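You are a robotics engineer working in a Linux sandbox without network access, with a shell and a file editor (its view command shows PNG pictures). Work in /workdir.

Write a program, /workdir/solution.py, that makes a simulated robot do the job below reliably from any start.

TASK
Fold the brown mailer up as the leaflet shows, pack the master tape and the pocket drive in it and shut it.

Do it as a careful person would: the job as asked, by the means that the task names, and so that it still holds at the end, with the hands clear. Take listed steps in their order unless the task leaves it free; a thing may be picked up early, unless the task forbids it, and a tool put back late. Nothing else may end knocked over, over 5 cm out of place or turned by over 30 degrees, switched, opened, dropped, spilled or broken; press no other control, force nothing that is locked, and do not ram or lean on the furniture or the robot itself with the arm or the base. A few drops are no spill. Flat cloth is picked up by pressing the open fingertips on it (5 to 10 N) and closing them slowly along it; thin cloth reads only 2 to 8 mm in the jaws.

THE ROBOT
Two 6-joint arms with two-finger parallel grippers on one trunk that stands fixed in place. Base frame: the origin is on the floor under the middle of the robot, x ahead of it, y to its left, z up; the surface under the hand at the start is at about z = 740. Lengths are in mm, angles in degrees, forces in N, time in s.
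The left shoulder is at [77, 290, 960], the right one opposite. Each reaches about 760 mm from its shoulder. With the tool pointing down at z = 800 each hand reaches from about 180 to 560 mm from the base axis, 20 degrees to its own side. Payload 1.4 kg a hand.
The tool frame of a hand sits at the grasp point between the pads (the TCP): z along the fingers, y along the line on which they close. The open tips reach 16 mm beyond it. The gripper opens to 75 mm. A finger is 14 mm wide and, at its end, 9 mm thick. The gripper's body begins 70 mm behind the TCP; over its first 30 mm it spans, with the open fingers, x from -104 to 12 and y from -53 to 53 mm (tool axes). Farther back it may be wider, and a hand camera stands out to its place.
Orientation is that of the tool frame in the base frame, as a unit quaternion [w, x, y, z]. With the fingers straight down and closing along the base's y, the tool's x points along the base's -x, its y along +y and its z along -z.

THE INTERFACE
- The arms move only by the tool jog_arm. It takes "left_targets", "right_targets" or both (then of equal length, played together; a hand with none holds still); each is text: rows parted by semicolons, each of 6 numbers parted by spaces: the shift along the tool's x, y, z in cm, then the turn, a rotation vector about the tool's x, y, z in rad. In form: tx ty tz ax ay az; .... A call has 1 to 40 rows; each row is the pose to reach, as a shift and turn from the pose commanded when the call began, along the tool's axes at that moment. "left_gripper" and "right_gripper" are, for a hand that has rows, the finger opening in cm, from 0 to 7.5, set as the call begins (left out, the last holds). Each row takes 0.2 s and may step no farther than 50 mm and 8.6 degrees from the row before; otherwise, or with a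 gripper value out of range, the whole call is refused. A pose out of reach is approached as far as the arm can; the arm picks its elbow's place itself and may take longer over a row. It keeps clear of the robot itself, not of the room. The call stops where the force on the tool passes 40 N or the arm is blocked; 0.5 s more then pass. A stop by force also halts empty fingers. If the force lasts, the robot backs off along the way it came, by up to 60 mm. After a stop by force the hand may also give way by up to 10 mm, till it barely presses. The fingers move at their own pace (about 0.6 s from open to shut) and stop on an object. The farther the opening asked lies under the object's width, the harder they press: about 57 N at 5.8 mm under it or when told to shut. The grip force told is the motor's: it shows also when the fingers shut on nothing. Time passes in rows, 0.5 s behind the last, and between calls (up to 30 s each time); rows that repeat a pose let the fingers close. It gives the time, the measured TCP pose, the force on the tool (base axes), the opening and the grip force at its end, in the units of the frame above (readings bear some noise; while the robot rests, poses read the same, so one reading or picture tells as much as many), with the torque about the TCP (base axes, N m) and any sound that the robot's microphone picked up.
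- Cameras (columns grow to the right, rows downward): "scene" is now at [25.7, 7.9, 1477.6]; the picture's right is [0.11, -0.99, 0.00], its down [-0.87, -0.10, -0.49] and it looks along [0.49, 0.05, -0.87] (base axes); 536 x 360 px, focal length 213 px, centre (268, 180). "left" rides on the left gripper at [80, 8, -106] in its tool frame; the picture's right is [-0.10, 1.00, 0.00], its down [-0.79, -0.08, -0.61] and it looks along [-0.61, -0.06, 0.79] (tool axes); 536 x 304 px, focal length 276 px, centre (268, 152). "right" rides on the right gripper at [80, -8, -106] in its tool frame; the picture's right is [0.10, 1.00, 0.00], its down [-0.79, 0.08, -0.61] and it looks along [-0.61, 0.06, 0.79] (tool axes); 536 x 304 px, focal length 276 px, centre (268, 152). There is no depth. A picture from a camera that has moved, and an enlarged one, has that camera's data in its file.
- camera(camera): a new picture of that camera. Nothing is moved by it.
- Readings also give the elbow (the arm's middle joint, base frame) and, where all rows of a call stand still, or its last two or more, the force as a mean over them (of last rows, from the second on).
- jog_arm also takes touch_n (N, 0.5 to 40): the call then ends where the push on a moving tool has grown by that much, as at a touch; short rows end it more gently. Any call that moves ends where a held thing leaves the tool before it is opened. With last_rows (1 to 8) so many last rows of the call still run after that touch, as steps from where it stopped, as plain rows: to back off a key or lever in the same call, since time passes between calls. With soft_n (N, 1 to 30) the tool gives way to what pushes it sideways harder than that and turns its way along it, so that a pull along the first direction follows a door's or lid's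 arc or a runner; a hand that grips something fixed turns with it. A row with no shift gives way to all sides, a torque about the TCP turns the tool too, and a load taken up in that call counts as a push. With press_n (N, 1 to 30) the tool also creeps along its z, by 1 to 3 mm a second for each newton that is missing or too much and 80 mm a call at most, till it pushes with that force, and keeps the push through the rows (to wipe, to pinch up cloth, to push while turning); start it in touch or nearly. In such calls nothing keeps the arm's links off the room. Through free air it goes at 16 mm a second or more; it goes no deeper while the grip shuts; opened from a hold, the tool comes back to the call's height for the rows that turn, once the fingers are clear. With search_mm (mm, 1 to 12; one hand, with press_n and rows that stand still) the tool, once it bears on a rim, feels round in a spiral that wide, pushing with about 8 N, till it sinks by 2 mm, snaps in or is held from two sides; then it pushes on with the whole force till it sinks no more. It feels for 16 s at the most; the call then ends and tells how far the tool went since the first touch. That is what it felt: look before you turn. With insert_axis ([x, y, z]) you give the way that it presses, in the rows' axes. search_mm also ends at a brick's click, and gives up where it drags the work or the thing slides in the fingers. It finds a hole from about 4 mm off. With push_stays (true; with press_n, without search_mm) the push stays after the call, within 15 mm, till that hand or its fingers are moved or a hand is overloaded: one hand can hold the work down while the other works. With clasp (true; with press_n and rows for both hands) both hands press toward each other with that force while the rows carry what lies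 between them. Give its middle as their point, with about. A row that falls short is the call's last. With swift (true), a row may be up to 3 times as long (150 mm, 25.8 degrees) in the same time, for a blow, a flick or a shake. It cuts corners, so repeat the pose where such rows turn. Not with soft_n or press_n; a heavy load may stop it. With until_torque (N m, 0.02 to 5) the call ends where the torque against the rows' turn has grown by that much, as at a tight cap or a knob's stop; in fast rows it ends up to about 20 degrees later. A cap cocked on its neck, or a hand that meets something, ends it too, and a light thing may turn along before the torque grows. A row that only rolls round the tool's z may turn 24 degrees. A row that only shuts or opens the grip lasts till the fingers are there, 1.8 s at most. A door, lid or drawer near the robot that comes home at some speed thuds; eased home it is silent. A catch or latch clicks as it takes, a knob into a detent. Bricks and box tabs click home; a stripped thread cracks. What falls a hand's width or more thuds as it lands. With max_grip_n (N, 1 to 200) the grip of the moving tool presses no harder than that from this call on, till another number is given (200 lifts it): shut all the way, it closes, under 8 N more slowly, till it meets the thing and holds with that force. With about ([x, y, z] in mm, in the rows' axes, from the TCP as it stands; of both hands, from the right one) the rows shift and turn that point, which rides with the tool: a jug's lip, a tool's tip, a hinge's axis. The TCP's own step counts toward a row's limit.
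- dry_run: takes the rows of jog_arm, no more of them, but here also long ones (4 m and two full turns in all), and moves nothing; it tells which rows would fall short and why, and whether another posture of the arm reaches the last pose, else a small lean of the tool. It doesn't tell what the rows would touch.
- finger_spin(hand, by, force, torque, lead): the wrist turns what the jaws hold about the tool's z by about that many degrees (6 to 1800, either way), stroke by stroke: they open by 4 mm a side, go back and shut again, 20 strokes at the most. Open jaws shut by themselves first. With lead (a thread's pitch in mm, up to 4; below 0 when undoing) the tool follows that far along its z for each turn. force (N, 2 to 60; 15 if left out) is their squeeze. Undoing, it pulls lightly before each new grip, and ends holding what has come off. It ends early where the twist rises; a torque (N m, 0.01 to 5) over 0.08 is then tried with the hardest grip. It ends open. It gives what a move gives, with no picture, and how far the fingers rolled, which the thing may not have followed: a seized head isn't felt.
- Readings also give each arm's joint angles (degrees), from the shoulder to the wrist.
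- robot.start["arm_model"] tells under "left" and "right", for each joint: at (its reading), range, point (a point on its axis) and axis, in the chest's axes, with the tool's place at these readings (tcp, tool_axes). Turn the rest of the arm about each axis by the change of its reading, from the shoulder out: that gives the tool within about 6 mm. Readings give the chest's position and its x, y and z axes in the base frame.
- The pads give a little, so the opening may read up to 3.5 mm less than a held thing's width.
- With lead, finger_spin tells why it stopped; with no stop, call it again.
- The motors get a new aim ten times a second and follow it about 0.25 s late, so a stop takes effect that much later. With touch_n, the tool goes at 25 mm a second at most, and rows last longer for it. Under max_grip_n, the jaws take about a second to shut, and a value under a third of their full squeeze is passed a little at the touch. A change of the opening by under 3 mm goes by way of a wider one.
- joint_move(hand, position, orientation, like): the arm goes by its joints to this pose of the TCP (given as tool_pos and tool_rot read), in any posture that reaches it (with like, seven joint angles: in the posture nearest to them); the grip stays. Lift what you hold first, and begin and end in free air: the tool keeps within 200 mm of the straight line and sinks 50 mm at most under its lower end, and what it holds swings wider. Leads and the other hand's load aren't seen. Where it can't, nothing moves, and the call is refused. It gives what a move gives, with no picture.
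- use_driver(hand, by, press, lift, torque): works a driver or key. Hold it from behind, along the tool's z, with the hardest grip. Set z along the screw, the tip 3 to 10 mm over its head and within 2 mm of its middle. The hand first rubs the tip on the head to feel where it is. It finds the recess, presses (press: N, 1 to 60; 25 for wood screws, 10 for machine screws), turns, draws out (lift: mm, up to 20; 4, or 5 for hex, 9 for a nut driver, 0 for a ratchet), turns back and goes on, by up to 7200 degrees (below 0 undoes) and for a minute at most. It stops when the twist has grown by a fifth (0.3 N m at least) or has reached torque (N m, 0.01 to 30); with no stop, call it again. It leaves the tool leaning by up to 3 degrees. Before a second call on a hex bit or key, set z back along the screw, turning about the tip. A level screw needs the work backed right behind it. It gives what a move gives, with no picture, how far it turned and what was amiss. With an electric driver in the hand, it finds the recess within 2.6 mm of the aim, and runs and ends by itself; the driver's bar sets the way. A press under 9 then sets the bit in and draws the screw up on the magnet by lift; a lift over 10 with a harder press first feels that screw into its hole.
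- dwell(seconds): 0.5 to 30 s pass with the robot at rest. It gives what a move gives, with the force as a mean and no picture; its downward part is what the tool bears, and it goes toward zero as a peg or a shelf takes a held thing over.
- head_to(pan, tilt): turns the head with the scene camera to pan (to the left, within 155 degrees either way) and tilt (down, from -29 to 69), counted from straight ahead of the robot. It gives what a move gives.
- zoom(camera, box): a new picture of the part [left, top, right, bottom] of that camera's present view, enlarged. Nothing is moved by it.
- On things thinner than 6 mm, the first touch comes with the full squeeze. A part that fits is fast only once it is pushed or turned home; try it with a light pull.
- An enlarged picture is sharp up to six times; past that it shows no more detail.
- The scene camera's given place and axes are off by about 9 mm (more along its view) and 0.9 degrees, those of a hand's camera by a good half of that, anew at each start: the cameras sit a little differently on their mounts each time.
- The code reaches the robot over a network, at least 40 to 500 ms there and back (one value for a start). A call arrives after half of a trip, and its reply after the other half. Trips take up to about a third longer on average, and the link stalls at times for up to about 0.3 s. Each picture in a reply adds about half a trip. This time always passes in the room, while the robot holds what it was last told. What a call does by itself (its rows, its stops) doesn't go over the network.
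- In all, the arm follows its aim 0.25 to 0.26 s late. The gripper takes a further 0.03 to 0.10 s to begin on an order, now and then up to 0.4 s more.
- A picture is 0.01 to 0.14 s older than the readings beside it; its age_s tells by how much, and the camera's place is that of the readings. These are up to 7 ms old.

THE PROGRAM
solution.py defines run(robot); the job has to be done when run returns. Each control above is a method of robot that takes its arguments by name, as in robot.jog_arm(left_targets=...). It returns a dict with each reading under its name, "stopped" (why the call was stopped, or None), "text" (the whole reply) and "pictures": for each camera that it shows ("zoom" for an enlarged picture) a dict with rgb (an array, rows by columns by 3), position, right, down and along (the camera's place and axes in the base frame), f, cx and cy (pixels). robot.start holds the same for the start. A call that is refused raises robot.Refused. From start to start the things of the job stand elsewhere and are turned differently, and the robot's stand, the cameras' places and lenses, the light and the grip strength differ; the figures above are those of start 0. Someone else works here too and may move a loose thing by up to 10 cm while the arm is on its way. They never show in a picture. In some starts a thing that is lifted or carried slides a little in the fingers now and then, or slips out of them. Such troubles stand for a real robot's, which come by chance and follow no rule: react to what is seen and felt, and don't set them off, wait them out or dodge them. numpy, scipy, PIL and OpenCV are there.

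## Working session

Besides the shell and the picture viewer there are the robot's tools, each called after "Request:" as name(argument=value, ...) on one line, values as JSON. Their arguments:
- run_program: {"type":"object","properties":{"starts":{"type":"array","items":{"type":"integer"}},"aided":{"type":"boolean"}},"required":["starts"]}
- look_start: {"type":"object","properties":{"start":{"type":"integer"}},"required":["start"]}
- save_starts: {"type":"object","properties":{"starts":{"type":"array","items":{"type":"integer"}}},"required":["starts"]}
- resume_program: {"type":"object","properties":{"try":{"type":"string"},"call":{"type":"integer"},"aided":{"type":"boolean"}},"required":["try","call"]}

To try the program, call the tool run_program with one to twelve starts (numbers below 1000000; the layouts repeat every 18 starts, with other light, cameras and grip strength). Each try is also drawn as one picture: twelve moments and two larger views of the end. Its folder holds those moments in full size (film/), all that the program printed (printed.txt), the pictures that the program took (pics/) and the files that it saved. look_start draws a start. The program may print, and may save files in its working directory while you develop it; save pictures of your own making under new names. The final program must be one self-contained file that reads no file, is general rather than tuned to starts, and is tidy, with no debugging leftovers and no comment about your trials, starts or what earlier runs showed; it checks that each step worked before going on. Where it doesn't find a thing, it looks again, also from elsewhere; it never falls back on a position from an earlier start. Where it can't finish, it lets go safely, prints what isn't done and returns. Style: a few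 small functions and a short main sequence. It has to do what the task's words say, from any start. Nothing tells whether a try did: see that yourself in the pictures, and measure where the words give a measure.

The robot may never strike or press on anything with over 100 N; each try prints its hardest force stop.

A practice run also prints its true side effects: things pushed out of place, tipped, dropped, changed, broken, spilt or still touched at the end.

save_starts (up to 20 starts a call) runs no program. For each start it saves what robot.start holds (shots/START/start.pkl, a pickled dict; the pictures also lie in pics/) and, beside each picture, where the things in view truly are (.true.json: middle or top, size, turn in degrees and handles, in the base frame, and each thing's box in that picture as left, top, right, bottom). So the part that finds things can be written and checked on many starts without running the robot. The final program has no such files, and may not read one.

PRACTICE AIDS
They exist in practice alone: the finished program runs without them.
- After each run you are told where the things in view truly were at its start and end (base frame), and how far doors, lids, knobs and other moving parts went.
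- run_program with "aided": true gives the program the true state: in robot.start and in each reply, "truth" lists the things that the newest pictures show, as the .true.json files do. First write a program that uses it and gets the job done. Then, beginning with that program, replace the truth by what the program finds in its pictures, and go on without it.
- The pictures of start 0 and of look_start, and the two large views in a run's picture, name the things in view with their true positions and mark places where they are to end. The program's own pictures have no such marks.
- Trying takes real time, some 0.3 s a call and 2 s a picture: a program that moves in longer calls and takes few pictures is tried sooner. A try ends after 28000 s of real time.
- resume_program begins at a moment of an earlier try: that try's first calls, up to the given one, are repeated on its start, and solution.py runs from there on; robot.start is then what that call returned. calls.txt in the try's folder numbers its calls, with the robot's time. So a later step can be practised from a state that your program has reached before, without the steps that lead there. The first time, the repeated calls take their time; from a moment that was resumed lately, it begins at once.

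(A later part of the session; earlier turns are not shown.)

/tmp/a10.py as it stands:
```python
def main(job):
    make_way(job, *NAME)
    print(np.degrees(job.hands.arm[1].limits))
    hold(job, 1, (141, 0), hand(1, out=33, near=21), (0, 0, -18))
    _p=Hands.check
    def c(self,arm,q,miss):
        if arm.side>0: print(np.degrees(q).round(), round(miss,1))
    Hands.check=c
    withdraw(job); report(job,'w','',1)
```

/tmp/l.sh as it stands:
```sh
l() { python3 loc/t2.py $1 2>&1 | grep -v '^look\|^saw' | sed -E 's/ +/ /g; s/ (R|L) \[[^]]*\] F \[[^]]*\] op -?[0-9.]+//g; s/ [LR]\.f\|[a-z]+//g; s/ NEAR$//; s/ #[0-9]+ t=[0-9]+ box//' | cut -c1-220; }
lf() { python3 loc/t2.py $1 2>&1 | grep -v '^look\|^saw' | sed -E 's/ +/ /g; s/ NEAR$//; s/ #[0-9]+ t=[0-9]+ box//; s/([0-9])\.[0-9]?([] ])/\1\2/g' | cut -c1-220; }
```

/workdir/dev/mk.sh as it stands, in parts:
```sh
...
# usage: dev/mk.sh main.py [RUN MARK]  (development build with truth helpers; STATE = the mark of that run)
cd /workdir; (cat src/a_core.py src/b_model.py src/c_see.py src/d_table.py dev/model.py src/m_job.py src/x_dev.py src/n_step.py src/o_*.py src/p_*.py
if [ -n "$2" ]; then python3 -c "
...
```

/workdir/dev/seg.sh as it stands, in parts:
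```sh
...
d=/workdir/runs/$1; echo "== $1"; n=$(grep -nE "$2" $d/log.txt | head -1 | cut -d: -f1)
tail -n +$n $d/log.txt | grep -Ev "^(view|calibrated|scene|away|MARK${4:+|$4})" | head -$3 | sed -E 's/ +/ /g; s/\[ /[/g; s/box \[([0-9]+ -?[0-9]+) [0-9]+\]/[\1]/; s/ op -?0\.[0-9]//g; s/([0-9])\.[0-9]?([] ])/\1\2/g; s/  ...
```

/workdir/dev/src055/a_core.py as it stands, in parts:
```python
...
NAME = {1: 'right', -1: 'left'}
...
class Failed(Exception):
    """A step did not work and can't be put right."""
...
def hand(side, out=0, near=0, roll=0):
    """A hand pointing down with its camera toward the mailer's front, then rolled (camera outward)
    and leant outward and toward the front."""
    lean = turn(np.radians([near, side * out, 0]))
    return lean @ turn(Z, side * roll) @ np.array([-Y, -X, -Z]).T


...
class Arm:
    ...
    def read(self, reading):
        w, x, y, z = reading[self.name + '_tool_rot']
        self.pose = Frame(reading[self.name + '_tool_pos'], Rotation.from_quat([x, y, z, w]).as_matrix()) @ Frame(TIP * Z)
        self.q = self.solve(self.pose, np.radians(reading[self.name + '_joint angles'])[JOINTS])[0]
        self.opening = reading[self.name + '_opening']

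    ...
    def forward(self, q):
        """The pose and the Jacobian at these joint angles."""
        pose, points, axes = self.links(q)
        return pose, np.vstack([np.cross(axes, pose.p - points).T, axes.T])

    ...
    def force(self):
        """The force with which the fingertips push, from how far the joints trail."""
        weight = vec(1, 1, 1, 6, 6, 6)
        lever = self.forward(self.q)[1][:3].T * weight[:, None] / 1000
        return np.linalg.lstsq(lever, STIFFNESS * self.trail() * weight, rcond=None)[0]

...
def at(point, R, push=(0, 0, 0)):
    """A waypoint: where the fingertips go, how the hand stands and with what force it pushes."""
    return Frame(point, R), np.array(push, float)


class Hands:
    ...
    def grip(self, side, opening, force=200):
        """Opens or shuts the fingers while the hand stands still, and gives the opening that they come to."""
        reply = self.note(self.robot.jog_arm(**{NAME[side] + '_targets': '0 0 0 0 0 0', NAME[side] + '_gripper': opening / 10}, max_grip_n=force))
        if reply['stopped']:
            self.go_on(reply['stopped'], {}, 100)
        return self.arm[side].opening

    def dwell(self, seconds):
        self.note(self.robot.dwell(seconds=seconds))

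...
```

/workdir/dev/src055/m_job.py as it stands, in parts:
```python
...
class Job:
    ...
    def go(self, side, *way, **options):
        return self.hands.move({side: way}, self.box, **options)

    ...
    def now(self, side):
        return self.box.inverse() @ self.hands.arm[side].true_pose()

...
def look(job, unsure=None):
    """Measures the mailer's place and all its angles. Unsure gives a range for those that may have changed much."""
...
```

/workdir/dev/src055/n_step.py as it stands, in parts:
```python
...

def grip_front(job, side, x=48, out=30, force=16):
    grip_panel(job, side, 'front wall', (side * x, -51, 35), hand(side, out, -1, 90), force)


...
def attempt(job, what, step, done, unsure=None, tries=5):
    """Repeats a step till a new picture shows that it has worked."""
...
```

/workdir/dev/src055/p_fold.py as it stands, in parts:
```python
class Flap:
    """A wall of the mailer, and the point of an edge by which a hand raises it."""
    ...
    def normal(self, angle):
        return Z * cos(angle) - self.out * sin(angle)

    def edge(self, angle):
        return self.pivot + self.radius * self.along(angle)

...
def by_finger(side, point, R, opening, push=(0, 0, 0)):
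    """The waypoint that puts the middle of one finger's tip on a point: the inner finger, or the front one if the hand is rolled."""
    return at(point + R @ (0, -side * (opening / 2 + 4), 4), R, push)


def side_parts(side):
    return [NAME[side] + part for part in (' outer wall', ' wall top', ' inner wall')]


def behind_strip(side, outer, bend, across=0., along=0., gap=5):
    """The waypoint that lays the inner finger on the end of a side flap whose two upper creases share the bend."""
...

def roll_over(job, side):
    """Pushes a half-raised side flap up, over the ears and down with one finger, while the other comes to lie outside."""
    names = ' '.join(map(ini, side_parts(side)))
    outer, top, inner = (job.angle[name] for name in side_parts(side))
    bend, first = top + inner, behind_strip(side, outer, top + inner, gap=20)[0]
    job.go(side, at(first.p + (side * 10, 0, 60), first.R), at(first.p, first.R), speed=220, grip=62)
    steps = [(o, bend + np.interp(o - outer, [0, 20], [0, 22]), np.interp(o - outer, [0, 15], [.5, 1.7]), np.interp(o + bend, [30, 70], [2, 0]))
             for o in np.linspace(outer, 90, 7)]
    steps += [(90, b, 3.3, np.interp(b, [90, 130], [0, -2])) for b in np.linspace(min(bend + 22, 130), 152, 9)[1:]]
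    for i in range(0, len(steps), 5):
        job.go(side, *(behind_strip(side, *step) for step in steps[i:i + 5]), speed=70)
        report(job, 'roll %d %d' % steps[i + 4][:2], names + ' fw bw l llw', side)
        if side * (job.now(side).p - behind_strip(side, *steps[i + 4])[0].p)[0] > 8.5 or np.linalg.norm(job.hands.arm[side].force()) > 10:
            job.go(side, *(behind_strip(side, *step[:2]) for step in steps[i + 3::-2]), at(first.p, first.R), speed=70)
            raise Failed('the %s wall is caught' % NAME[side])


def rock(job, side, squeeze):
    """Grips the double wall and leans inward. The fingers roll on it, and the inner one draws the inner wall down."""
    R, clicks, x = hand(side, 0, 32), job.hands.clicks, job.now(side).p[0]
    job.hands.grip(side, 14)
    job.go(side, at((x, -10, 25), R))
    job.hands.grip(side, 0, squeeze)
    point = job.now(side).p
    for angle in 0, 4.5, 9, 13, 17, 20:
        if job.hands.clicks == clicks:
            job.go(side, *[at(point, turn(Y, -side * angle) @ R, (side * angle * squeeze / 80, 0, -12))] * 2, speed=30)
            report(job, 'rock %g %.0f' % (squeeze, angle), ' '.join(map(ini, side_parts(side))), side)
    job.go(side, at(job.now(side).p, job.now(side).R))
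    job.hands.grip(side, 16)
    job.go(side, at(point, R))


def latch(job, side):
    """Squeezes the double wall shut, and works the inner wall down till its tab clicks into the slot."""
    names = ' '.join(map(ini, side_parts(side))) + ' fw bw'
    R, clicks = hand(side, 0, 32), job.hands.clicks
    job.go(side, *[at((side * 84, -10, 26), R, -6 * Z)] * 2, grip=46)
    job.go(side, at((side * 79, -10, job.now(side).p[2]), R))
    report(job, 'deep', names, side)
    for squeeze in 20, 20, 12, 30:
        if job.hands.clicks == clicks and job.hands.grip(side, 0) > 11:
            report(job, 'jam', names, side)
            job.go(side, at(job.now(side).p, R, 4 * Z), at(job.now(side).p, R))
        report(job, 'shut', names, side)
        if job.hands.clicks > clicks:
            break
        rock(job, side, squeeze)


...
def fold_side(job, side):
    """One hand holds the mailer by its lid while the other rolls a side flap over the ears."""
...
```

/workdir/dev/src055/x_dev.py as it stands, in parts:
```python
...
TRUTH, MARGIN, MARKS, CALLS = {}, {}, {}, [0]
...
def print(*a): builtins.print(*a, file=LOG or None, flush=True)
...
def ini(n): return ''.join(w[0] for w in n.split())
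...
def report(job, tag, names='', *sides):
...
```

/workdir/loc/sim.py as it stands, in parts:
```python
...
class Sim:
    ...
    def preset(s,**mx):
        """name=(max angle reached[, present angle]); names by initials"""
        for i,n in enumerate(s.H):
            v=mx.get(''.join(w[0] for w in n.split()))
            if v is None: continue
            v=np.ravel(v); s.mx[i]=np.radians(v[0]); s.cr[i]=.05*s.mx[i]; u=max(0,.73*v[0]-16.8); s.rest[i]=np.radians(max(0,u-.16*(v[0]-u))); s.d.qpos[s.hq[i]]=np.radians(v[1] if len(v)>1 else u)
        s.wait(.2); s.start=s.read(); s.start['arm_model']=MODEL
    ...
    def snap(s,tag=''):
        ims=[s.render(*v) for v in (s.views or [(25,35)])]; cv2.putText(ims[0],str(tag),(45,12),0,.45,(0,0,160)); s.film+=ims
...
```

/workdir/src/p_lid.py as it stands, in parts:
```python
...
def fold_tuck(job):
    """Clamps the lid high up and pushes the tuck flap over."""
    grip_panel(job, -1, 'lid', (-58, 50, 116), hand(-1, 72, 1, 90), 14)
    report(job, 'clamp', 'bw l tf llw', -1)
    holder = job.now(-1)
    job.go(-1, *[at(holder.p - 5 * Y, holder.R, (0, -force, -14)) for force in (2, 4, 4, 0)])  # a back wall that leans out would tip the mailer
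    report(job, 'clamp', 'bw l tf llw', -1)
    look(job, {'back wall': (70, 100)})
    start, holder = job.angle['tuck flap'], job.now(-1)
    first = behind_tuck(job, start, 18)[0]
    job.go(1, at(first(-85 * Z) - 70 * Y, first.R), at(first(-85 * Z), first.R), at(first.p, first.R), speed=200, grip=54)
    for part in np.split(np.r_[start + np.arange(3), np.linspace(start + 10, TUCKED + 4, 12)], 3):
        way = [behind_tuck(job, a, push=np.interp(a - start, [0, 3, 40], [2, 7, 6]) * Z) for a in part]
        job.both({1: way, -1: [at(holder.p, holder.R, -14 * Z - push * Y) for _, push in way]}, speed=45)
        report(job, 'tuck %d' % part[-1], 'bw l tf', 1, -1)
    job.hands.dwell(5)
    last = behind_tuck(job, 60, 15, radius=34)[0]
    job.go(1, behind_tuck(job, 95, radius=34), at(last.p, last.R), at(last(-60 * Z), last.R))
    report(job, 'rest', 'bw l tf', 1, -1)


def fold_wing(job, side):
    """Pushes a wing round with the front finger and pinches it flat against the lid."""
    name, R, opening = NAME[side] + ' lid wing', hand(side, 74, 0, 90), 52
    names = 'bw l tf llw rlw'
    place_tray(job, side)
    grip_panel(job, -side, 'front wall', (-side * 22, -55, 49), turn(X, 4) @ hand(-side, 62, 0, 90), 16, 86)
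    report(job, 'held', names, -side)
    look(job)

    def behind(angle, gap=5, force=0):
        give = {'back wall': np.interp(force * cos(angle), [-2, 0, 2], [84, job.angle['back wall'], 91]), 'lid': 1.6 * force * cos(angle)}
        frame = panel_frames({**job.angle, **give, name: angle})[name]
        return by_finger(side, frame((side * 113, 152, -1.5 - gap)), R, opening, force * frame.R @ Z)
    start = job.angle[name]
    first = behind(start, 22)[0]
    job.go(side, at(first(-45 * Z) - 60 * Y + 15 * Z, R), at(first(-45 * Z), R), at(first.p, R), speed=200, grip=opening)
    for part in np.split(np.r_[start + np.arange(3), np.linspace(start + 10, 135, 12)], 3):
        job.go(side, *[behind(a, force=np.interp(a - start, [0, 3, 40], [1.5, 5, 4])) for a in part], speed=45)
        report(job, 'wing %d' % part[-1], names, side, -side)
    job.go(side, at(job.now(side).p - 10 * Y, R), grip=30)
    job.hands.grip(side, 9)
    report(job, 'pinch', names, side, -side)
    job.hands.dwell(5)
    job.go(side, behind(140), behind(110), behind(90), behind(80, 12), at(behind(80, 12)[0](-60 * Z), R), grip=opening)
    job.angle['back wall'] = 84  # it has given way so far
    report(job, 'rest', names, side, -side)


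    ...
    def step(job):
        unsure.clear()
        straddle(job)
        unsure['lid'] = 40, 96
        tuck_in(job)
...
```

```bash
cd /workdir; cat > dev/t9.py <<'EOF'
import glob,re,sys,numpy as np
rows=[]
for d in sorted(sum((glob.glob('runs/%s_start*'%r) for r in sys.argv[1:]),[])):
    L=open(d+'/log.txt').read().split('\n')
    num=lambda l:[float(x) for x in re.search(r' [RL] \[([^]]*)\]',l)[1].split()]
    g=lambda k,l:(re.search(k+r'=([-\d.]+)',l) or [0,'-'])[1]
    for i,l in enumerate(L):
        if l.startswith('touch'): touch=l
        if l.startswith('held'): held=l
        if l.startswith('look'): lk=l
        if l.startswith('deep') and ' L [' in l:
            s='%-8s touchz %4.1f heldT%s y%.0f err[%s] z%.0f wt%s'%(d[5:].replace('_start','_'),num(touch)[2],re.search(r'-?\d+/(\d+)',held)[1],num(held)[1],' '.join(re.search(r'err \[([^]]*)\]',lk)[1].split()) if 'err' in lk else '',num(l)[2],g('wt',l))
            rocks=[]; k=0
            for m in L[i+1:]:
                if m.startswith('shut'):
                    if not rocks: s+=' fw%s bw%s wt%s'%(g('fw',m),g('bw',m),g('wt',m))
                elif m.startswith('rock'): rocks.append(m)
                elif not m.startswith(('  TEXT','STOPPED','jam')): break
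            if len(rocks)>2:
                s+=' x%.0f y%.0f z%.0f'%tuple(num(rocks[2]))+' lean%s op%s wt'%(re.search(r'lean ([-\d.]+)',rocks[2])[1],re.search(r'op ([\d.]+)',rocks[2])[1])+' '.join(g('wt',r) for r in rocks[:4])+' n%d'%len(rocks)
                rows.append((float(g('wt',rocks[2])),s))
for r in sorted(rows): print(r[1])
EOF
python3 dev/t9.py 055 054 053
```

```text
055_68   touchz -2.7 heldT1 y58 err[-7.4 2.4] z14 wt78.5 fw85 bw82 wt66.9 x-78 y-17 z18 lean6.7 op13.1 wt68.1 69.0 71.7 75.1 n24
053_26   touchz -5.5 heldT1 y58 err[6.7 -8.6] z19 wt78.2 fw85 bw82 wt68.6 x-82 y-12 z23 lean7.5 op12.9 wt68.8 70.0 72.1 75.7 n12
054_45   touchz -3.5 heldT0 y53 err[-3.1 -0.1] z20 wt95.4 fw86 bw87 wt68.8 x-79 y-16 z19 lean6.4 op12.6 wt68.5 69.0 72.3 79.7 n4
053_18   touchz -2.5 heldT1 y55 err[-7.5 6.4] z18 wt92.8 fw86 bw85 wt67.5 x-78 y-16 z20 lean6.4 op12.6 wt68.7 69.3 73.7 80.9 n4
053_19   touchz -2.1 heldT1 y52 err[-3.3 -2.6] z18 wt90.3 fw85 bw84 wt68.0 x-79 y-15 z19 lean6.6 op13.1 wt68.8 69.5 73.8 77.1 n7
054_43   touchz -1.7 heldT2 y56 err[0.9 5.5] z19 wt91.8 fw85 bw84 wt67.6 x-80 y-16 z20 lean6.2 op12.3 wt69.8 71.3 75.5 80.6 n4
053_32   touchz -2.3 heldT3 y60 err[-3.4 1.1] z23 wt77.8 fw88 bw82 wt68.9 x-80 y-14 z21 lean6.6 op12.2 wt69.3 71.4 75.6 79.5 n4
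055_64   touchz -2.8 heldT0 y52 err[-4.9 5.2] z21 wt95.7 fw86 bw86 wt68.6 x-76 y-17 z19 lean7.0 op13.0 wt68.6 69.5 76.5 78.9 n5
054_52   touchz -2.8 heldT1 y56 err[6. -0.9] z18 wt89.6 fw84 bw84 wt68.7 x-78 y-16 z20 lean5.9 op12.1 wt69.9 71.5 76.8 80.0 n4
054_47   touchz -3.5 heldT0 y54 err[3.3 -6.1] z20 wt94.2 fw86 bw85 wt68.5 x-81 y-14 z21 lean7.2 op13.1 wt69.7 71.7 77.9 80.2 n4
054_38   touchz -2.5 heldT1 y56 err[1.2 0.8] z20 wt88.8 fw86 bw84 wt67.4 x-79 y-15 z19 lean7.0 op13.6 wt69.0 71.5 78.4 80.4 n4
054_39   touchz -3.0 heldT3 y59 err[-0.4 6.2] z20 wt81.1 fw89 bw82 wt68.0 x-77 y-16 z19 lean6.3 op13.4 wt68.4 71.0 78.5 80.1 n4
054_44   touchz -4.8 heldT1 y57 err[4. -2.6] z21 wt81.9 fw86 bw83 wt68.9 x-80 y-11 z24 lean7.7 op12.8 wt70.2 72.8 78.7 79.6 n4
055_69   touchz -2.2 heldT2 y56 err[9.1 -2.9] z22 wt90.0 fw88 bw84 wt68.2 x-80 y-13 z26 lean8.4 op13.4 wt68.8 72.4 79.0 80.2 n4
053_21   touchz -3.8 heldT0 y55 err[-0.5 0.] z22 wt91.2 fw89 bw85 wt68.5 x-77 y-17 z20 lean6.4 op13.4 wt69.5 72.2 79.4 80.5 n4
054_49   touchz -2.5 heldT1 y56 err[2.1 -1.1] z21 wt92.0 fw85 bw85 wt68.6 x-81 y-16 z22 lean7.0 op12.6 wt69.8 72.0 79.5 n3
054_41   touchz -3.9 heldT2 y60 err[-1.3 -1.1] z18 wt88.0 fw85 bw84 wt67.6 x-80 y-14 z19 lean6.7 op13.2 wt69.6 72.6 79.6 n3
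053_22   touchz -3.0 heldT0 y55 err[-7.1 -2.8] z18 wt92.5 fw85 bw85 wt68.7 x-80 y-14 z21 lean7.8 op13.6 wt69.0 72.8 79.7 n3
054_138  touchz -3.3 heldT1 y55 err[0.3 -1.5] z20 wt91.6 fw86 bw85 wt68.5 x-77 y-14 z20 lean6.6 op13.4 wt69.3 72.7 79.7 n3
055_87   touchz -2.6 heldT0 y54 err[6.6 -6.2] z21 wt96.7 fw88 bw86 wt68.3 x-81 y-10 z25 lean8.0 op13.4 wt69.5 72.5 79.7 n3
053_120  touchz -4.4 heldT0 y54 err[2. -3.] z20 wt94.8 fw86 bw85 wt69.2 x-77 y-13 z21 lean6.7 op13.2 wt69.3 73.0 79.8 n3
053_28   touchz -2.8 heldT2 y56 err[-13.6 2.3] z21 wt88.8 fw85 bw84 wt69.0 x-77 y-15 z21 lean7.0 op13.0 wt70.7 73.5 79.8 n3
054_51   touchz -2.5 heldT2 y58 err[7.8 -6.8] z21 wt89.8 fw88 bw84 wt67.4 x-81 y-10 z24 lean7.9 op13.5 wt70.4 74.3 79.8 n3
055_54   touchz -2.9 heldT1 y56 err[-5. 4.9] z20 wt95.1 fw88 bw87 wt68.5 x-78 y-13 z22 lean7.5 op13.6 wt70.2 72.9 79.8 n3
055_60   touchz -2.6 heldT1 y55 err[4.8 -3.9] z21 wt94.3 fw86 bw85 wt68.0 x-80 y-12 z22 lean7.1 op13.1 wt69.5 72.8 79.8 n3
055_57   touchz -2.6 heldT1 y55 err[-0.7 2.8] z21 wt88.5 fw89 bw84 wt67.8 x-77 y-16 z19 lean6.6 op13.6 wt68.7 73.3 80.0 n3
055_58   touchz -2.2 heldT1 y54 err[4.4 0.8] z20 wt94.4 fw86 bw85 wt67.6 x-80 y-12 z23 lean7.7 op13.6 wt70.9 74.7 80.0 n3
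053_24   touchz -3.0 heldT1 y56 err[9.8 -2.8] z18 wt94.6 fw86 bw85 wt69.3 x-79 y-14 z22 lean7.4 op13.5 wt71.2 74.8 80.1 n3
055_55   touchz -1.9 heldT0 y54 err[-7.1 1.7] z21 wt95.0 fw85 bw87 wt68.0 x-78 y-12 z22 lean7.3 op13.6 wt69.3 73.3 80.1 n3
055_56   touchz -2.7 heldT3 y57 err[5.7 9.9] z19 wt88.1 fw86 bw84 wt67.3 x-78 y-17 z20 lean6.9 op13.5 wt68.8 72.1 80.2 n3
054_37   touchz -2.3 heldT1 y54 err[2.2 -0.3] z20 wt94.6 fw86 bw85 wt68.5 x-80 y-13 z20 lean7.0 op13.7 wt69.3 72.9 80.4 n3
055_75   touchz -3.8 heldT1 y56 err[-2.9 2.5] z23 wt94.5 fw88 bw86 wt67.9 x-77 y-15 z21 lean7.0 op13.3 wt71.3 75.3 80.6 n3
053_35   touchz -3.2 heldT0 y53 err[-1. -5.] z21 wt96.0 fw86 bw87 wt68.9 x-81 y-11 z23 lean7.3 op13.1 wt69.9 74.9 81.4 n3
055_71   touchz -3.0 heldT0 y54 err[-0.3 -6.9] z22 wt96.2 fw86 bw86 wt68.3 x-81 y-13 z22 lean8.0 op13.5 wt70.7 74.8 81.4 n3
```

```bash
cd /workdir; for d in runs/055_start*; do echo -n "${d#runs/} "; grep -E '^clamp' $d/log.txt | sed -E 's/ +/ /g; s/#.* box \[[^]]*\] //; s/([0-9])\.[0-9]?([] ])/\1\2/g; s/tf=.* L / /; s/ op.*//' | tr '\n' ';' | cut -c1-150;  grep -E '^(held|shut .*rwt)' $d/log.txt | head -2| sed -E 's/ +/ /g; s/#.* box \[[^]]*\] //; s/([0-9])\.[0-9]?([] ])/\1\2/g; s/ op.*//' | tr '\n' ';' | cut -c1-190; echo; done; cat loc/a10.py
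```

```text
055_start54 clamp -89/0 bw=85 l=5  [-59 54 113] F [ -0 -0 -13];clamp -89/0 bw=89 l=2  [-59 51 113] F [ -0 -0 -13];
held -89/0 fw=86 bw=90 l=-2 L [-54 60 88] F [ -0 -0 -14];shut -90/0 row=90 rwt=68 riw=111 fw=86 bw=89 R [ 80 -11 21] F [-0 2 -3];

055_start55 clamp -90/0 bw=86 l=4  [-57 54 116] F [ -0 -0 -14];clamp -90/0 bw=91 l=1  [-59 48 116] F [ 0 0 -14];
held -90/0 fw=85 bw=89 l=-1 L [-55 57 87] F [ -1 -0 -14];shut -90/0 row=90 rwt=67 riw=112 fw=86 bw=88 R [ 81 -10 19] F [-0 0 -1];

055_start56 clamp -89/0 bw=82 l=8  [-59 59 114] F [ 0 0 -14 ];clamp -90/0 bw=85 l=5  [-60 56 114] F [ 0 -0 -14];
held -91/0 fw=86 bw=89 l=-1 L [-55 56 87] F [ -1 -0 -14];shut -91/0 row=90 rwt=69 riw=111 fw=86 bw=88 R [ 79 -10 20] F [-0 1 -1];

055_start57 clamp -89/0 bw=86 l=4  [-60 51 112] F [ 0 1 -14];clamp -90/0 bw=91 l=-1  [-60 44 112] F [ 0 1 -13];
held -90/0 fw=85 bw=88 l=-1 L [-55 53 85] F [ -0 0 -14];shut -91/0 row=90 rwt=68 riw=111 fw=86 bw=88 R [ 79 -11 22] F [-0 1 -3];

055_start58 clamp -86/0 bw=82 l=7  [-61 56 117] F [ 0 -0 -14];clamp -86/0 bw=86 l=3  [-60 51 118] F [ -1 -1 -13];
held -88/0 fw=86 bw=89 l=-2 L [-56 59 89] F [ -1 -1 -14];shut -88/0 row=90 rwt=67 riw=112 fw=86 bw=88 R [ 78 -10 20 ] F [-0 1 -2 ];

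055_start60 clamp -92/0 bw=85 l=5  [-61 54 114] F [ -0 -0 -13];clamp -92/0 bw=90 l=1  [-61 49 114] F [ -0 -0 -14];
held -90/0 fw=86 bw=89 l=-1 L [-56 60 87] F [ -1 -1 -14];shut -92/0 row=90 rwt=68 riw=112 fw=86 bw=88 R [ 82 -11 20] F [-0 1 -3 ];

055_start64 clamp -89/0 bw=86 l=5  [-61 52 115] F [ 0 0 -13];clamp -90/0 bw=91 l=1  [-60 47 115] F [ 0 0 -14 ];
held -90/0 fw=86 bw=90 l=-1 L [-58 53 86] F [ -0 0 -14];shut -91/0 row=90 rwt=68 riw=111 fw=86 bw=88 R [ 79 -10 21] F [-0 1 -2];

055_start68 held -87/0 fw=85 bw=84 l=4 L [-53 60 89] F [ -1 -0 -15 ];shut -88/0 row=90 rwt=68 riw=112 fw=85 bw=84 R [79 -9 21] F [-0 1 -3];

055_start69 clamp -88/0 bw=86 l=5  [-60 53 117 ] F [ -0 -0 -14];clamp -88/0 bw=90 l=2  [-60 48 117] F [ -0 -1 -14 ];
held -75/0 fw=86 bw=90 l=-1 L [-54 60 93] F [ -1 -1 -15 ];shut -76/0 row=90 rwt=68 riw=111 fw=86 bw=89 R [79 -9 18] F [ 0 0 -1];

055_start71 clamp -86/0 bw=86 l=4  [-61 55 116] F [ 0 0 -14];clamp -86/0 bw=87 l=4  [-61 52 116] F [ -0 -0 -14 ];
held -87/0 fw=86 bw=90 l=-2 L [-54 59 86] F [ -1 -1 -14];shut -87/0 row=90 rwt=68 riw=112 fw=86 bw=90 R [80 -8 20] F [-0 1 -1];

055_start75 clamp -88/0 bw=86 l=4  [-58 53 115] F [ 0 1 -13];clamp -89/0 bw=91 l=-1  [-58 49 115] F [ 0 1 -14 ];
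held -90/0 fw=86 bw=88 l=-1 L [-57 56 86] F [ -0 0 -14];shut -91/0 row=90 rwt=69 riw=110 fw=86 bw=89 R [ 80 -11 21] F [-0 1 -3];

055_start87 clamp -87/0 bw=86 l=4  [-59 53 116] F [ -0 -1 -13];clamp -88/0 bw=89 l=2  [-59 49 116] F [ -0 -1 -13];
held -75/0 fw=86 bw=89 l=-0 L [-56 64 91] F [ -0 -1 -15];shut -76/0 row=90 rwt=68 riw=112 fw=86 bw=88 R [78 -8 20] F [-0 1 -2];

def main(job):
    job.robot.preset(row=45,rwt=25,riw=20,low=45,lwt=25,liw=20,fw=(146,86),llw=int(os.environ.get('W',8))); job.angle.update({n: TRUTH[n]['now'] for n in job.angle if n in TRUTH}); look(job)
    for side in NAME:
        parts = side_parts(side)
        attempt(job, 'fold the %s wall' % NAME[side], lambda job: fold_side(job, side), lambda: sum(job.angle[part] for part in parts) > 245,
                {'back wall': (56, 100), **dict.fromkeys(parts[:2], (2, 90))}, 1)
```

```bash
cd /workdir; awk '/^backed/{f=1} f' runs/055_start68/log.txt | grep -E '^(look|roll|FAILED|backed)' | sed -E 's/ +/ /g; s/ t=[0-9]+//; s/([0-9])\.[0-9]?([] ])/\1\2/g; s/ (rfe|rbe|rlw|row|rwt|riw|lfe|lbe|llw)=[^ ]+//g' | cut -c1-190;  awk '/^backed/{f=1} f' runs/053_start26/log.txt | grep -E '^(look|roll|FAILED|backed|deep)' | head -8| sed -E 's/ +/ /g; s/ t=[0-9]+//; s/([0-9])\.[0-9]?([] ])/\1\2/g; s/ (rfe|rbe|rlw|row|rwt|riw|lfe|lbe|llw)=[^ ]+//g' | cut -c1-190
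```

```text
backed #310 box [401 17 745] -90/4 low=52 lwt=44 liw=66 L [-148 -7 85] F [-0 -0 1] op 62.2
look #318 fit 0.86 box [391 17 740] -90 err [-9 0] -0 tilt 0 fw=82(84?) bw=84(82?) low=92(52) lwt=8(44.2) liw=8(66)
look #328 fit 0.86 box [392 17 740] -91 err [-6 0] -0 tilt 3 fw=84(84) bw=85(82) low=92(52?) lwt=9(44.1?) liw=8(66?)
roll 90 17 #330 box [399 17 744] -91/3 low=52 lwt=44 liw=66 fw=84? bw=82? l=9 L [-107 -10 99] F [ 0 0 -0] op 61.6
roll 90 81 #331 box [399 17 741] -91/0 low=42 lwt=54 liw=65 fw=84? bw=82? l=6 L [-87 -20 61] F [ 3 2 -7] op 61.5
FAILED the left wall is caught #332 box [399 17 742] -91/0 R [56 58 89] F [ -0 0 -14] op 2 L [-120 -8 103] F [ 0 -0 0] op 61.5
look #338 fit 0.96 box [389 21 740] -91 err [-9 3] -0 tilt 0 fw=83(84?) bw=84(82?) l=4(4?) low=44(43) lwt=54(44.1) liw=53(65)
look #348 fit 0.96 box [389 21 740] -92 err [-7 3] -0 tilt 2 fw=85(84) bw=83(82) l=7(9) low=44(43?) lwt=54(44.1?) liw=53(65?)
roll 74 128 #350 box [397 18 741] -92/0 low=69 lwt=48 liw=67 fw=84? bw=82? l=2 L [-91 -6 59] F [ 1 5 -12 ] op 61.5
FAILED the left wall is caught #351 box [397 18 742] -92/0 R [58 56 90] F [ -0 0 -15] op 2 L [-136 -8 76] F [-0 -0 0] op 61.4
look #357 fit 0.91 box [387 21 740] -91 err [-8 3] 0 tilt 0 fw=83(84?) bw=85(82?) l=5(2?) low=53(50) lwt=52(44.2) liw=53(66)
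look #367 fit 0.97 box [389 20 740] -92 err [-6 2] -0 tilt 2 fw=85(84) bw=86(85) l=6(6) low=50(50?) lwt=52(44.1?) liw=55(66?)
roll 76 129 #369 box [396 18 741] -92/0 low=70 lwt=47 liw=68 fw=84? bw=85? l=1 L [-88 -6 59 ] F [ 1 5 -11] op 62.0
FAILED the left wall is caught #370 box [396 18 742] -92/0 R [54 54 90] F [ -0 0 -14] op 2 L [-125 -9 75] F [-0 -0 1] op 62.0
look #376 fit 0.91 box [388 21 740] -92 err [-8 2] -0 tilt 0 fw=85(84?) bw=87(85?) l=5(2?) low=54(52) lwt=53(44.2) liw=54(66)
look #386 fit 0.94 box [391 19 740] -93 err [-6 0] -0 tilt 3 fw=87(86) bw=87(86) l=4(6) low=48(52?) lwt=54(44.1?) liw=57(66?)
roll 76 133 #388 box [398 19 741] -93/0 low=70 lwt=48 liw=68 fw=86? bw=86? l=-3 L [-89 -5 58] F [ 1 5 -12] op 61.7
FAILED the left wall is caught #389 box [398 19 742] -93/0 R [53 51 91] F [ -0 0 -14] op 2 L [-125 -9 73] F [-0 -0 1] op 61.9
look #395 fit 0.93 box [389 22 740] -92 err [-8 2] 0 tilt 0 fw=85(86?) bw=90(86?) low=53(51) lwt=53(44.1) liw=54(66)
```

```bash
cd /workdir; python3 - <<'EOF'
import re
p='src/n_step.py'; s=open(p).read()
s=s.replace('''def grip_front(''','''def set_upright(job, side, force):
    """Draws the gripped lid forward. A back wall that leans out tips the mailer and lifts its ears."""
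    holder = job.now(side)
    job.go(side, *[at(holder.p - 5 * Y, holder.R, (0, -pull, -force)) for pull in (2, 4, 4, 0)])


def grip_front(''')
open(p,'w').write(s)
p='src/p_lid.py'; s=open(p).read()
s=s.replace('''    holder = job.now(-1)
    job.go(-1, *[at(holder.p - 5 * Y, holder.R, (0, -force, -14)) for force in (2, 4, 4, 0)])  # a back wall that leans out would tip the mailer
''','''    set_upright(job, -1, 14)
''')
s=s.replace("job.hands.grip(side, 9)","job.hands.grip(side, 7.5)")
s=s.replace("at(behind(80, 12)[0](-60 * Z), R), grip=opening)","at(behind(80, 12)[0](-60 * Z), R), speed=60, grip=opening)")
open(p,'w').write(s)
p='src/p_fold.py'; s=open(p).read()
s=s.replace('''    for squeeze in 20, 20, 12, 30:
        if job.hands.clicks == clicks and job.hands.grip(side, 0) > 11:
''','''    for squeeze in 20, 20, 12, 30:
        if job.hands.clicks > clicks:
            break
        set_upright(job, -side, 15)
        if job.hands.grip(side, 0) > 11:
''')
s=s.replace('''        if job.hands.clicks > clicks:
            break
        rock(job, side, squeeze)''','''        if job.hands.clicks == clicks:
            rock(job, side, squeeze)''')
open(p,'w').write(s)
EOF
sed -n '/^def latch/,/^def flatten/p' src/p_fold.py
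cat > loc/a27.py <<'EOF'
def main(job):
    side = int(os.environ.get('SIDE', 1)); o, t, i = eval(os.environ.get('ST', '52,44,66'))
    job.robot.preset(fw=(146,86), llw=8, **{ini(n): v for n, v in zip(side_parts(side), ((o * 1.73, o), (t * 1.95, t), (i * 1.7, i)))}); job.hands.dwell(1); job.angle.update({n: TRUTH[n]['now'] for n in job.angle if n in TRUTH}); look(job)
    parts = side_parts(side)
    attempt(job, 'fold the %s wall' % NAME[side], lambda job: fold_side(job, side), lambda: sum(job.angle[part] for part in parts) > 245,
                {'back wall': (56, 100), **dict.fromkeys(parts[:2], (2, 90))}, 1)
EOF
. /tmp/l.sh; M=ears lf loc/a27.py
```

```text
def latch(job, side):
    """Squeezes the double wall shut, and works the inner wall down till its tab clicks into the slot."""
    names = ' '.join(map(ini, side_parts(side))) + ' fw bw'
    R, clicks = hand(side, 0, 32), job.hands.clicks
    job.go(side, *[at((side * 84, -10, 26), R, -6 * Z)] * 2, grip=46)
    job.go(side, at((side * 79, -10, job.now(side).p[2]), R))
    report(job, 'deep', names, side)
    for squeeze in 20, 20, 12, 30:
        if job.hands.clicks > clicks:
            break
        set_upright(job, -side, 15)
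        if job.hands.grip(side, 0) > 11:
            report(job, 'jam', names, side)
            job.go(side, at(job.now(side).p, R, 4 * Z), at(job.now(side).p, R))
        report(job, 'shut', names, side)
        if job.hands.clicks == clicks:
            rock(job, side, squeeze)


def flatten_wing(job):
held [378 20 742] -90/0 fw=85 bw=84 l=4 L [-58 56 89] F [ -0 -0 -14] op 2 LIMIT {'left': (2, [2, 44, 50, 88, 34, -70])} NEAR L.body|llw:5 L.body|tf:11 L.f|l L.f|llw L.f|tf
roll 74 130 [378 21 742] -90/0 row=76 rwt=48 riw=66 fw=87 bw=88 l=-1 llw=-0 R [88 -8 59] F [ -1 5 -12] op 61 NEAR L.body|llw:5 L.body|tf:11 L.f|l L.f|llw L.f|tf R.f|riw
FAILED the right wall is caught [378 21 742] -90/0 R [130 -5 76 ] F [ 0 -1 2] op 62 L [-60 58 89 ] F [ 0 -0 -14] op 2 NEAR L.body|llw:5 L.body|tf:11 L.f|l L.f|llw L.f|tf R.f|riw
GAVE UP Failed could not fold the right wall
```

```bash
cd /workdir; python3 - <<'EOF'
p='src/p_fold.py'; s=open(p).read()
old=s[s.index("    steps = [(o, bend + np.interp(o - outer"):s.index("    for i in range(0, len(steps), 5):")]
new='''    more, press, draw = (np.interp(bend, [50, 90], ends) for ends in ((22, -8), (1.7, 4), (0, -3.5)))  # a flap that is rolled already is drawn up by friction
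    steps = [(o, bend + np.interp(o - outer, [0, 20], [0, more]), np.interp(o - outer, [0, 15], [.5, press]), np.interp(o + bend, [30, 70, 130], [2, 0, draw]))
             for o in np.linspace(outer, 90, 7)]
    steps += [(90, b, 3.3, np.interp(b, [90, 130], [0, -2]) + draw / 2) for b in np.linspace(min(bend + more, 130), 152, 9)[1:]]
'''
s=s.replace(old,new); open(p,'w').write(s)
EOF
. /tmp/l.sh; M=ears lf loc/a27.py | sed 's/ NEAR.*//' &  SIDE=-1 ST=42,40,60 M=ears lf loc/a27.py | sed 's/ NEAR.*//' > /tmp/o2; wait; echo; cat /tmp/o2
```

```text
held [378 20 742] -90/0 fw=85 bw=84 l=4 L [-58 56 89] F [ -0 -0 -14] op 2 LIMIT {'left': (2, [2, 44, 50, 88, 34, -70])}
roll 74 100 [378 21 742] -90/0 row=42 rwt=53 riw=66 fw=85 bw=83 l=5 llw=-0 R [ 88 -12 65] F [-4 1 -6] op 62
roll 90 119 [378 23 742] -90/0 row=18 rwt=61 riw=74 fw=85 bw=84 l=3 llw=0 R [ 99 -11 37] F [-4 -0 -4] op 62
FAILED the right wall is caught [378 25 742] -89/0 R [128 -5 77 ] F [ 1 -1 2] op 62 L [-65 59 85] F [ 1 -0 -14] op 2
GAVE UP Failed could not fold the right wall

held [378 24 742] -90/0 fw=85 bw=84 l=4 R [57 56 94 ] F [ 0 -0 -14] op 2
flatten [381 24 742] -92/0 llw=-5 l=8 bw=80 L [-103 61 123] F [ 0 2 -1] op -0
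flat [379 23 742] -90/0 llw=-1 l=5 bw=83 L [-147 8 139] F [-0 -0 1] op -0
roll 69 88 [376 19 742] -91/0 low=34 lwt=42 liw=59 fw=85 bw=82 l=5 llw=-0 L [-85 -12 78 ] F [ 1 0 -2] op 62
roll 90 112 [376 19 742] -91/0 low=20 lwt=62 liw=82 fw=85 bw=83 l=5 llw=-0 L [-81 -11 46] F [ 2 -0 -4] op 62
roll 90 152 [375 18 742] -90/0 low=1 lwt=50 liw=72 fw=84 bw=83 l=5 llw=-0 L [-106 -15 24] F [ 1 -1 -3] op 62
FAILED the left wall is caught [375 17 742] -92/0 R [64 58 81] F [ -0 -0 -12] op 2 L [-161 -6 71] F [-1 -1 2] op 62
GAVE UP Failed could not fold the left wall
```

```bash
cd /workdir; python3 - <<'EOF'
p='src/p_fold.py'; s=open(p).read()
old=s[s.index("def roll_over("):s.index("def rock(")]
new='''def stand_up(job, side, outer, bend):
    """Pushes a side flap that is half rolled upright with the outer finger, and lays the inner one on it."""
    R, flap = hand(side, 35, 32), Flap(None, side, (side * 83.3, -13), (side * 138, -13), 130)
    way = [by_finger(-side, flap.edge(a) - 6 * flap.normal(a), R, 46, flap.force * flap.normal(a) * (a > outer)) for a in np.linspace(outer - 12, 90, 7)]
    job.go(side, at(way[0][0](-70 * Z), R), way[0], speed=220, grip=46)
    finger, push = behind_strip(side, 90, bend, 3.3, -1)
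    job.go(side, *way, by_finger(side, finger((0, side * 35, -4)), R, 46, push), speed=60)
    report(job, 'stood', ' '.join(map(ini, side_parts(side))), side)


def roll_over(job, side):
    """Pushes a half-raised side flap up, over the ears and down with one finger, while the other comes to lie outside."""
    names = ' '.join(map(ini, side_parts(side)))
    outer, top, inner = (job.angle[name] for name in side_parts(side))
    bend, first = top + inner, behind_strip(side, outer, top + inner, gap=20)[0]
    if bend > 75:
        stand_up(job, side, outer, bend)
        steps = [(90, bend, 3.3, -1)] * 2
    else:
        job.go(side, at(first.p + (side * 10, 0, 60), first.R), at(first.p, first.R), speed=220, grip=62)
        steps = [(o, bend + np.interp(o - outer, [0, 20], [0, 22]), np.interp(o - outer, [0, 15], [.5, 1.7]), np.interp(o + bend, [30, 70], [2, 0]))
                 for o in np.linspace(outer, 90, 7)]
    steps += [(90, b, 3.3, np.interp(b, [90, 130], [0, -2])) for b in np.linspace(min(bend + 22, 130), 152, 9)[1:]]
    for i in range(0, len(steps), 5):
        job.go(side, *(behind_strip(side, *step) for step in steps[i:i + 5]), speed=70, grip=62)
        report(job, 'roll %d %d' % steps[i + 4][:2], names + ' fw bw l llw', side)
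        if side * (job.now(side).p - behind_strip(side, *steps[i + 4])[0].p)[0] > 8.5 or np.linalg.norm(job.hands.arm[side].force()) > 10:
            job.go(side, *(behind_strip(side, *step[:2]) for step in steps[i + 3::-2]), at(first.p, first.R), speed=70)
            raise Failed('the %s wall is caught' % NAME[side])


'''
s=s.replace(old,new); open(p,'w').write(s)
EOF
. /tmp/l.sh; M=ears lf loc/a27.py | sed 's/ NEAR.*//' &  SIDE=-1 ST=42,40,60 M=ears lf loc/a27.py | sed 's/ NEAR.*//' > /tmp/o2; wait; echo; cat /tmp/o2
```

```text
held [378 20 742] -90/0 fw=85 bw=84 l=4 L [-58 56 89] F [ -0 -0 -14] op 2 LIMIT {'left': (2, [2, 44, 50, 88, 34, -70])}
stood [379 26 742] -89/0 row=81 rwt=43 riw=74 R [ 66 -13 46] F [-10 7 -16] op 46 GUARD 12 Rcam/body
roll 90 138 [380 26 742] -89/0 row=86 rwt=55 riw=88 fw=90 bw=84 l=3 llw=-0 R [ 76 -14 32] F [ 3 0 -1] op 62
roll 90 152 [380 26 742] -89/0 row=89 rwt=67 riw=97 fw=90 bw=84 l=3 llw=-0 R [ 89 -15 24] F [ 2 -0 -0] op 62
deep [380 26 742] -88/0 row=88 rwt=67 riw=89 fw=87 bw=84 R [ 74 -14 22 ] F [ 0 1 -1] op 46
shut [381 25 742] -88/0 row=90 rwt=69 riw=111 fw=87 bw=85 R [ 75 -12 21] F [ 0 1 -1] op 8
rock 20 0 [379 26 742] -88/0 row=90 rwt=73 riw=107 R [ 74 -14 21] F [ 0 0 -11] op 9 g 20 lean -0 GUARD 17 Rcam/body
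rock 20 4 [379 26 742] -88/0 row=90 rwt=75 riw=105 R [ 75 -14 21] F [ 1 -0 -10] op 10 g 20 lean -3 GUARD 18 Rcam/body
 TEXT#27 sound: click
rock 20 9 [379 26 742] -88/0 row=90 rwt=90 riw=90 R [ 76 -15 19] F [ 3 0 -10] op 13 g 20 lean -7 GUARD 18 Rcam/body
DONE

held [378 24 742] -90/0 fw=85 bw=84 l=4 R [57 56 94 ] F [ 0 -0 -14] op 2
flatten [381 24 742] -92/0 llw=-5 l=8 bw=80 L [-103 61 123] F [ 0 2 -1] op -0
flat [379 23 742] -90/0 llw=-1 l=5 bw=83 L [-147 8 139] F [-0 -0 1] op -0
stood [390 12 742] -92/0 low=76 lwt=47 liw=69 L [-67 -25 48] F [ 11 8 -16] op 46 GUARD 13 Lcam/body
roll 90 130 [390 12 742] -92/0 low=77 lwt=44 liw=74 fw=88 bw=85 l=4 llw=-0 L [-68 -25 53 ] F [ 1 11 -22] op 61
FAILED the left wall is caught [391 13 742] -93/0 R [69 68 84] F [ -2 -1 -14] op 2 L [-160 -18 66] F [-1 1 1] op 62
GAVE UP Failed could not fold the left wall
```

```bash
cd /workdir; cat > /tmp/p.py <<'EOF'
def stand_up(job, side, outer, bend):
    R, flap = hand(side, 35, 32), Flap(None, side, (side * 83.3, -13), (side * 138, -13), 130)
    way = [by_finger(-side, flap.edge(a) - 6 * flap.normal(a), R, 46, flap.force * flap.normal(a) * (a > outer)) for a in np.linspace(outer - 12, 90, 7)]
    job.go(side, at(way[0][0](-70 * Z), R), way[0], speed=220, grip=46)
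    finger, push = behind_strip(side, 90, bend, 3.3, -1)
    job.robot.showc = 1
    for w in way + [by_finger(side, finger((0, side * 35, -4)), R, 46, push)]:
        job.go(side, w, speed=60); print(w[0].p); report(job, 'stood', ' '.join(map(ini, side_parts(side))), side); job.robot.snap('x')
    raise Failed('x')
EOF
cat /tmp/p.py loc/a27.py > /tmp/a27.py; . /tmp/l.sh; M=ears lf /tmp/a27.py | sed -E 's/ NEAR.* C / C /' | cut -c1-250; python3 loc/t2.py 2>&1 | tail -1; sed -n 1,20p loc/t2.py
```

```text
held [378 20 742] -90/0 fw=85 bw=84 l=4 L [-58 56 89] F [ -0 -0 -14] op 2 LIMIT {'left': (2, [2, 44, 50, 88, 34, -70])} NEAR L.body|llw:5 L.body|tf:11 L.f|l L.f|llw L.f|tf
[108 -15 37]
stood [378 20 742] -89/0 row=69 rwt=51 riw=64 R [ 94 -29 52] F [ -6 8 -13] op 46 GUARD 12 Rcam/body C left finger1#0|lid 44.0, left finger-1#0
[103 -15 45]
stood [378 20 742] -89/0 row=70 rwt=51 riw=64 R [ 93 -28 53 ] F [-2 5 -8] op 46 C left finger1#0|lid 44.3, left finger-1#0|lid 39.3, left fing
[ 97 -15 52]
stood [378 21 742] -89/0 row=59 rwt=48 riw=68 R [ 92 -17 55] F [-0 0 0] op 46 C left finger1#0|lid 42.9, left finger-1#0|lid 38.7, lef
[ 90 -15 58]
stood [378 21 742] -90/0 row=63 rwt=46 riw=66 R [ 88 -17 58] F [-0 -0 1] op 46 C left finger1#0|lid 28.0, left finger-1#0|lid 27.8, left finger1
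[ 82 -15 63]
stood [377 22 742] -90/0 row=69 rwt=45 riw=65 R [ 82 -16 61] F [-1 -0 1] op 46 C left finger1#0|lid 43.7, left finger-1#0|lid 40.2, left finger1
[ 73 -15 66]
stood [376 24 742] -90/0 row=75 rwt=45 riw=65 R [ 75 -16 63] F [-1 -0 0] op 46 C left finger1#0|lid 38.0, left finger-1#0|lid 29.6, le
[ 64 -15 68]
stood [376 24 742] -90/0 row=83 rwt=45 riw=65 R [ 69 -16 65] F [-3 0 -1] op 46 C left finger1#0|lid 38.9, left finger-1#0|lid 41.6, left finger
[59 -6 42]
stood [376 24 742] -90/0 row=84 rwt=54 riw=75 R [ 66 -14 36] F [-3 2 -6] op 46 C right front ear|right inner wall 1.0, left finger1#0|lid 39.5, left fing
FAILED x [376 24 742] -90/0 R [ 66 -14 36] F [-3 2 -6] op 46 L [-63 57 87] F [ 0 -0 -14] op 2 C right front ear|right inner wall 1.0, left finger1#0|lid 39.5, left finger-1#0|lid 41.5, left finger1#0|left lid wing 17.9, 
GAVE UP Failed could not fold the right wall
IndexError: list index out of range
exec(open('/workdir/loc/h.py').read())
import os
s=Sim(box=eval(os.environ.get("B","(365,12,-48)")),items=((430,-350,0),(540,-350,0)),mu_t=.42); s.auto=1; s.views=eval(os.environ.get("V","[(70,25,(0,30,80),520)]"))
exec(open(sys.argv[1]).read())
try: run(s)
finally: s.sheet()
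```

```bash
cd /workdir; python3 - <<'EOF'
p='src/p_fold.py'; s=open(p).read()
old=s[s.index("def stand_up("):s.index("def roll_over(")]
new='''def stand_up(job, side, outer, bend):
    """Pushes a side flap that is half rolled upright with the outer finger, and lays the inner one on it."""
    R, flap = hand(side, 42, 10), Flap(None, side, (side * 83.3, -13), (side * 138, -13), 170)
    way = [by_finger(-side, flap.edge(a) - 6 * flap.normal(a), R, 54, flap.force * flap.normal(a) * (a > outer)) for a in np.linspace(outer - 8, 94, 7)]
    job.go(side, at(way[0][0](-70 * Z), R), way[0], speed=220, grip=54)
    finger, push = behind_strip(side, 90, bend, 3.3, -1)
    job.go(side, *way, by_finger(side, finger((0, side * 35, -4)), hand(side, 32, 10), 54, push + way[-1][1]), speed=60)
    report(job, 'stood', ' '.join(map(ini, side_parts(side))), side)


'''
s=s.replace(old,new); open(p,'w').write(s)
EOF
. /tmp/l.sh; M=ears lf loc/a27.py | sed 's/ NEAR.*//' &  SIDE=-1 ST=42,40,60 M=ears lf loc/a27.py | sed 's/ NEAR.*//' > /tmp/o2; wait; echo; cat /tmp/o2
```

```text
held [378 20 742] -90/0 fw=85 bw=84 l=4 L [-58 56 89] F [ -0 -0 -14] op 2 LIMIT {'left': (2, [2, 44, 50, 88, 34, -70])}
stood [380 26 742] -88/1 row=82 rwt=44 riw=64 R [62 3 60 ] F [ -8 0 -12] op 54
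roll 90 138 [368 26 742] -89/0 row=64 rwt=40 riw=74 fw=85 bw=68 l=21 llw=0 R [73 -7 39] F [ 2 0 -3] op 62
roll 90 152 [370 26 742] -89/0 row=43 rwt=41 riw=66 fw=85 bw=68 l=21 llw=-0 R [105 -23 19] F [ 0 0 -1 ] op 62
FAILED the right wall is caught [370 26 742] -89/1 R [130 -7 75] F [ 0 -0 1] op 62 L [-66 65 81] F [ 0 -1 -12] op 2
GAVE UP Failed could not fold the right wall

held [378 24 742] -90/0 fw=85 bw=84 l=4 R [57 56 94 ] F [ 0 -0 -14] op 2
flatten [381 24 742] -92/0 llw=-5 l=8 bw=80 L [-103 61 123] F [ 0 2 -1] op -0
flat [379 23 742] -90/0 llw=-1 l=5 bw=83 L [-147 8 139] F [-0 -0 1] op -0
stood [379 16 742] -93/0 low=84 lwt=37 liw=56 L [-63 -2 61] F [ 6 0 -9] op 54
roll 90 130 [370 16 742] -92/0 low=65 lwt=41 liw=75 fw=84 bw=82 l=3 llw=0 L [-73 -12 43] F [-1 2 -7] op 62
roll 90 152 [370 15 742] -92/0 low=46 lwt=40 liw=58 fw=84 bw=80 l=6 llw=0 L [-102 -24 20] F [-0 0 -1] op 62 HITS right body|right lid wing 5
FAILED the left wall is caught [369 15 742] -92/0 R [67 55 77] F [ -1 -0 -12] op 2 L [-161 -7 70] F [-1 -1 2] op 62 HITS right body|right lid wing 21
GAVE UP Failed could not fold the left wall
```

```bash
cd /workdir; sed -i 's/hand(side, 42, 10), Flap/hand(side, 40, 30), Flap/; s/hand(side, 32, 10), 54/hand(side, 30, 32), 54/' src/p_fold.py
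. /tmp/l.sh; M=ears lf loc/a27.py | sed 's/ NEAR.*//' &  SIDE=-1 ST=42,40,60 M=ears lf loc/a27.py | sed 's/ NEAR.*//' > /tmp/o2; wait; echo; cat /tmp/o2
```

```text
held [378 20 742] -90/0 fw=85 bw=84 l=4 L [-58 56 89] F [ -0 -0 -14] op 2 LIMIT {'left': (2, [2, 44, 50, 88, 34, -70])}
stood [378 25 742] -89/0 row=79 rwt=48 riw=68 R [ 63 -13 45 ] F [-5 3 -9] op 54 GUARD 17 Rcam/body
roll 90 138 [378 24 742] -89/0 row=84 rwt=46 riw=86 fw=89 bw=84 l=3 llw=-0 R [ 67 -14 36] F [ 3 0 -2] op 62
roll 90 152 [378 24 742] -89/1 row=88 rwt=62 riw=95 fw=89 bw=85 l=4 llw=-0 R [ 84 -16 25] F [ 3 -0 -1 ] op 62
deep [379 24 742] -89/0 row=88 rwt=67 riw=90 fw=87 bw=84 R [ 75 -14 20] F [ 0 1 -1] op 46
shut [379 24 742] -88/0 row=90 rwt=68 riw=112 fw=87 bw=84 R [ 77 -12 20] F [ 0 1 -1] op 8
rock 20 0 [378 24 742] -89/0 row=90 rwt=75 riw=105 R [ 76 -13 20] F [ 0 0 -11] op 9 g 20 lean -0 GUARD 17 Rcam/body
rock 20 4 [378 24 742] -89/0 row=90 rwt=76 riw=104 R [ 77 -13 19] F [ 1 -0 -10] op 10 g 20 lean -3 GUARD 18 Rcam/body
 TEXT#27 sound: click
rock 20 9 [378 24 742] -89/0 row=90 rwt=90 riw=90 R [ 78 -14 18 ] F [ 3 -0 -10 ] op 13 g 20 lean -7 GUARD 19 Rcam/body
DONE

held [378 24 742] -90/0 fw=85 bw=84 l=4 R [57 56 94 ] F [ 0 -0 -14] op 2
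flatten [381 24 742] -92/0 llw=-5 l=8 bw=80 L [-103 61 123] F [ 0 2 -1] op -0
flat [379 23 742] -90/0 llw=-1 l=5 bw=83 L [-147 8 139] F [-0 -0 1] op -0
stood [380 17 742] -91/0 low=79 lwt=49 liw=66 L [-64 -23 45] F [ 4 2 -5] op 54 GUARD 18 Lcam/body
roll 90 130 [380 18 742] -92/0 low=62 lwt=44 liw=73 fw=86 bw=85 l=2 llw=-0 L [-78 -20 34] F [-1 1 -3] op 62
roll 90 152 [377 17 742] -91/0 low=42 lwt=40 liw=58 fw=80 bw=83 l=5 llw=-0 L [-106 -26 19 ] F [-0 0 -0] op 62
FAILED the left wall is caught [375 16 742] -92/0 R [65 58 80 ] F [ -0 -0 -12] op 2 L [-161 -7 70] F [-1 -1 2] op 62
GAVE UP Failed could not fold the left wall
```

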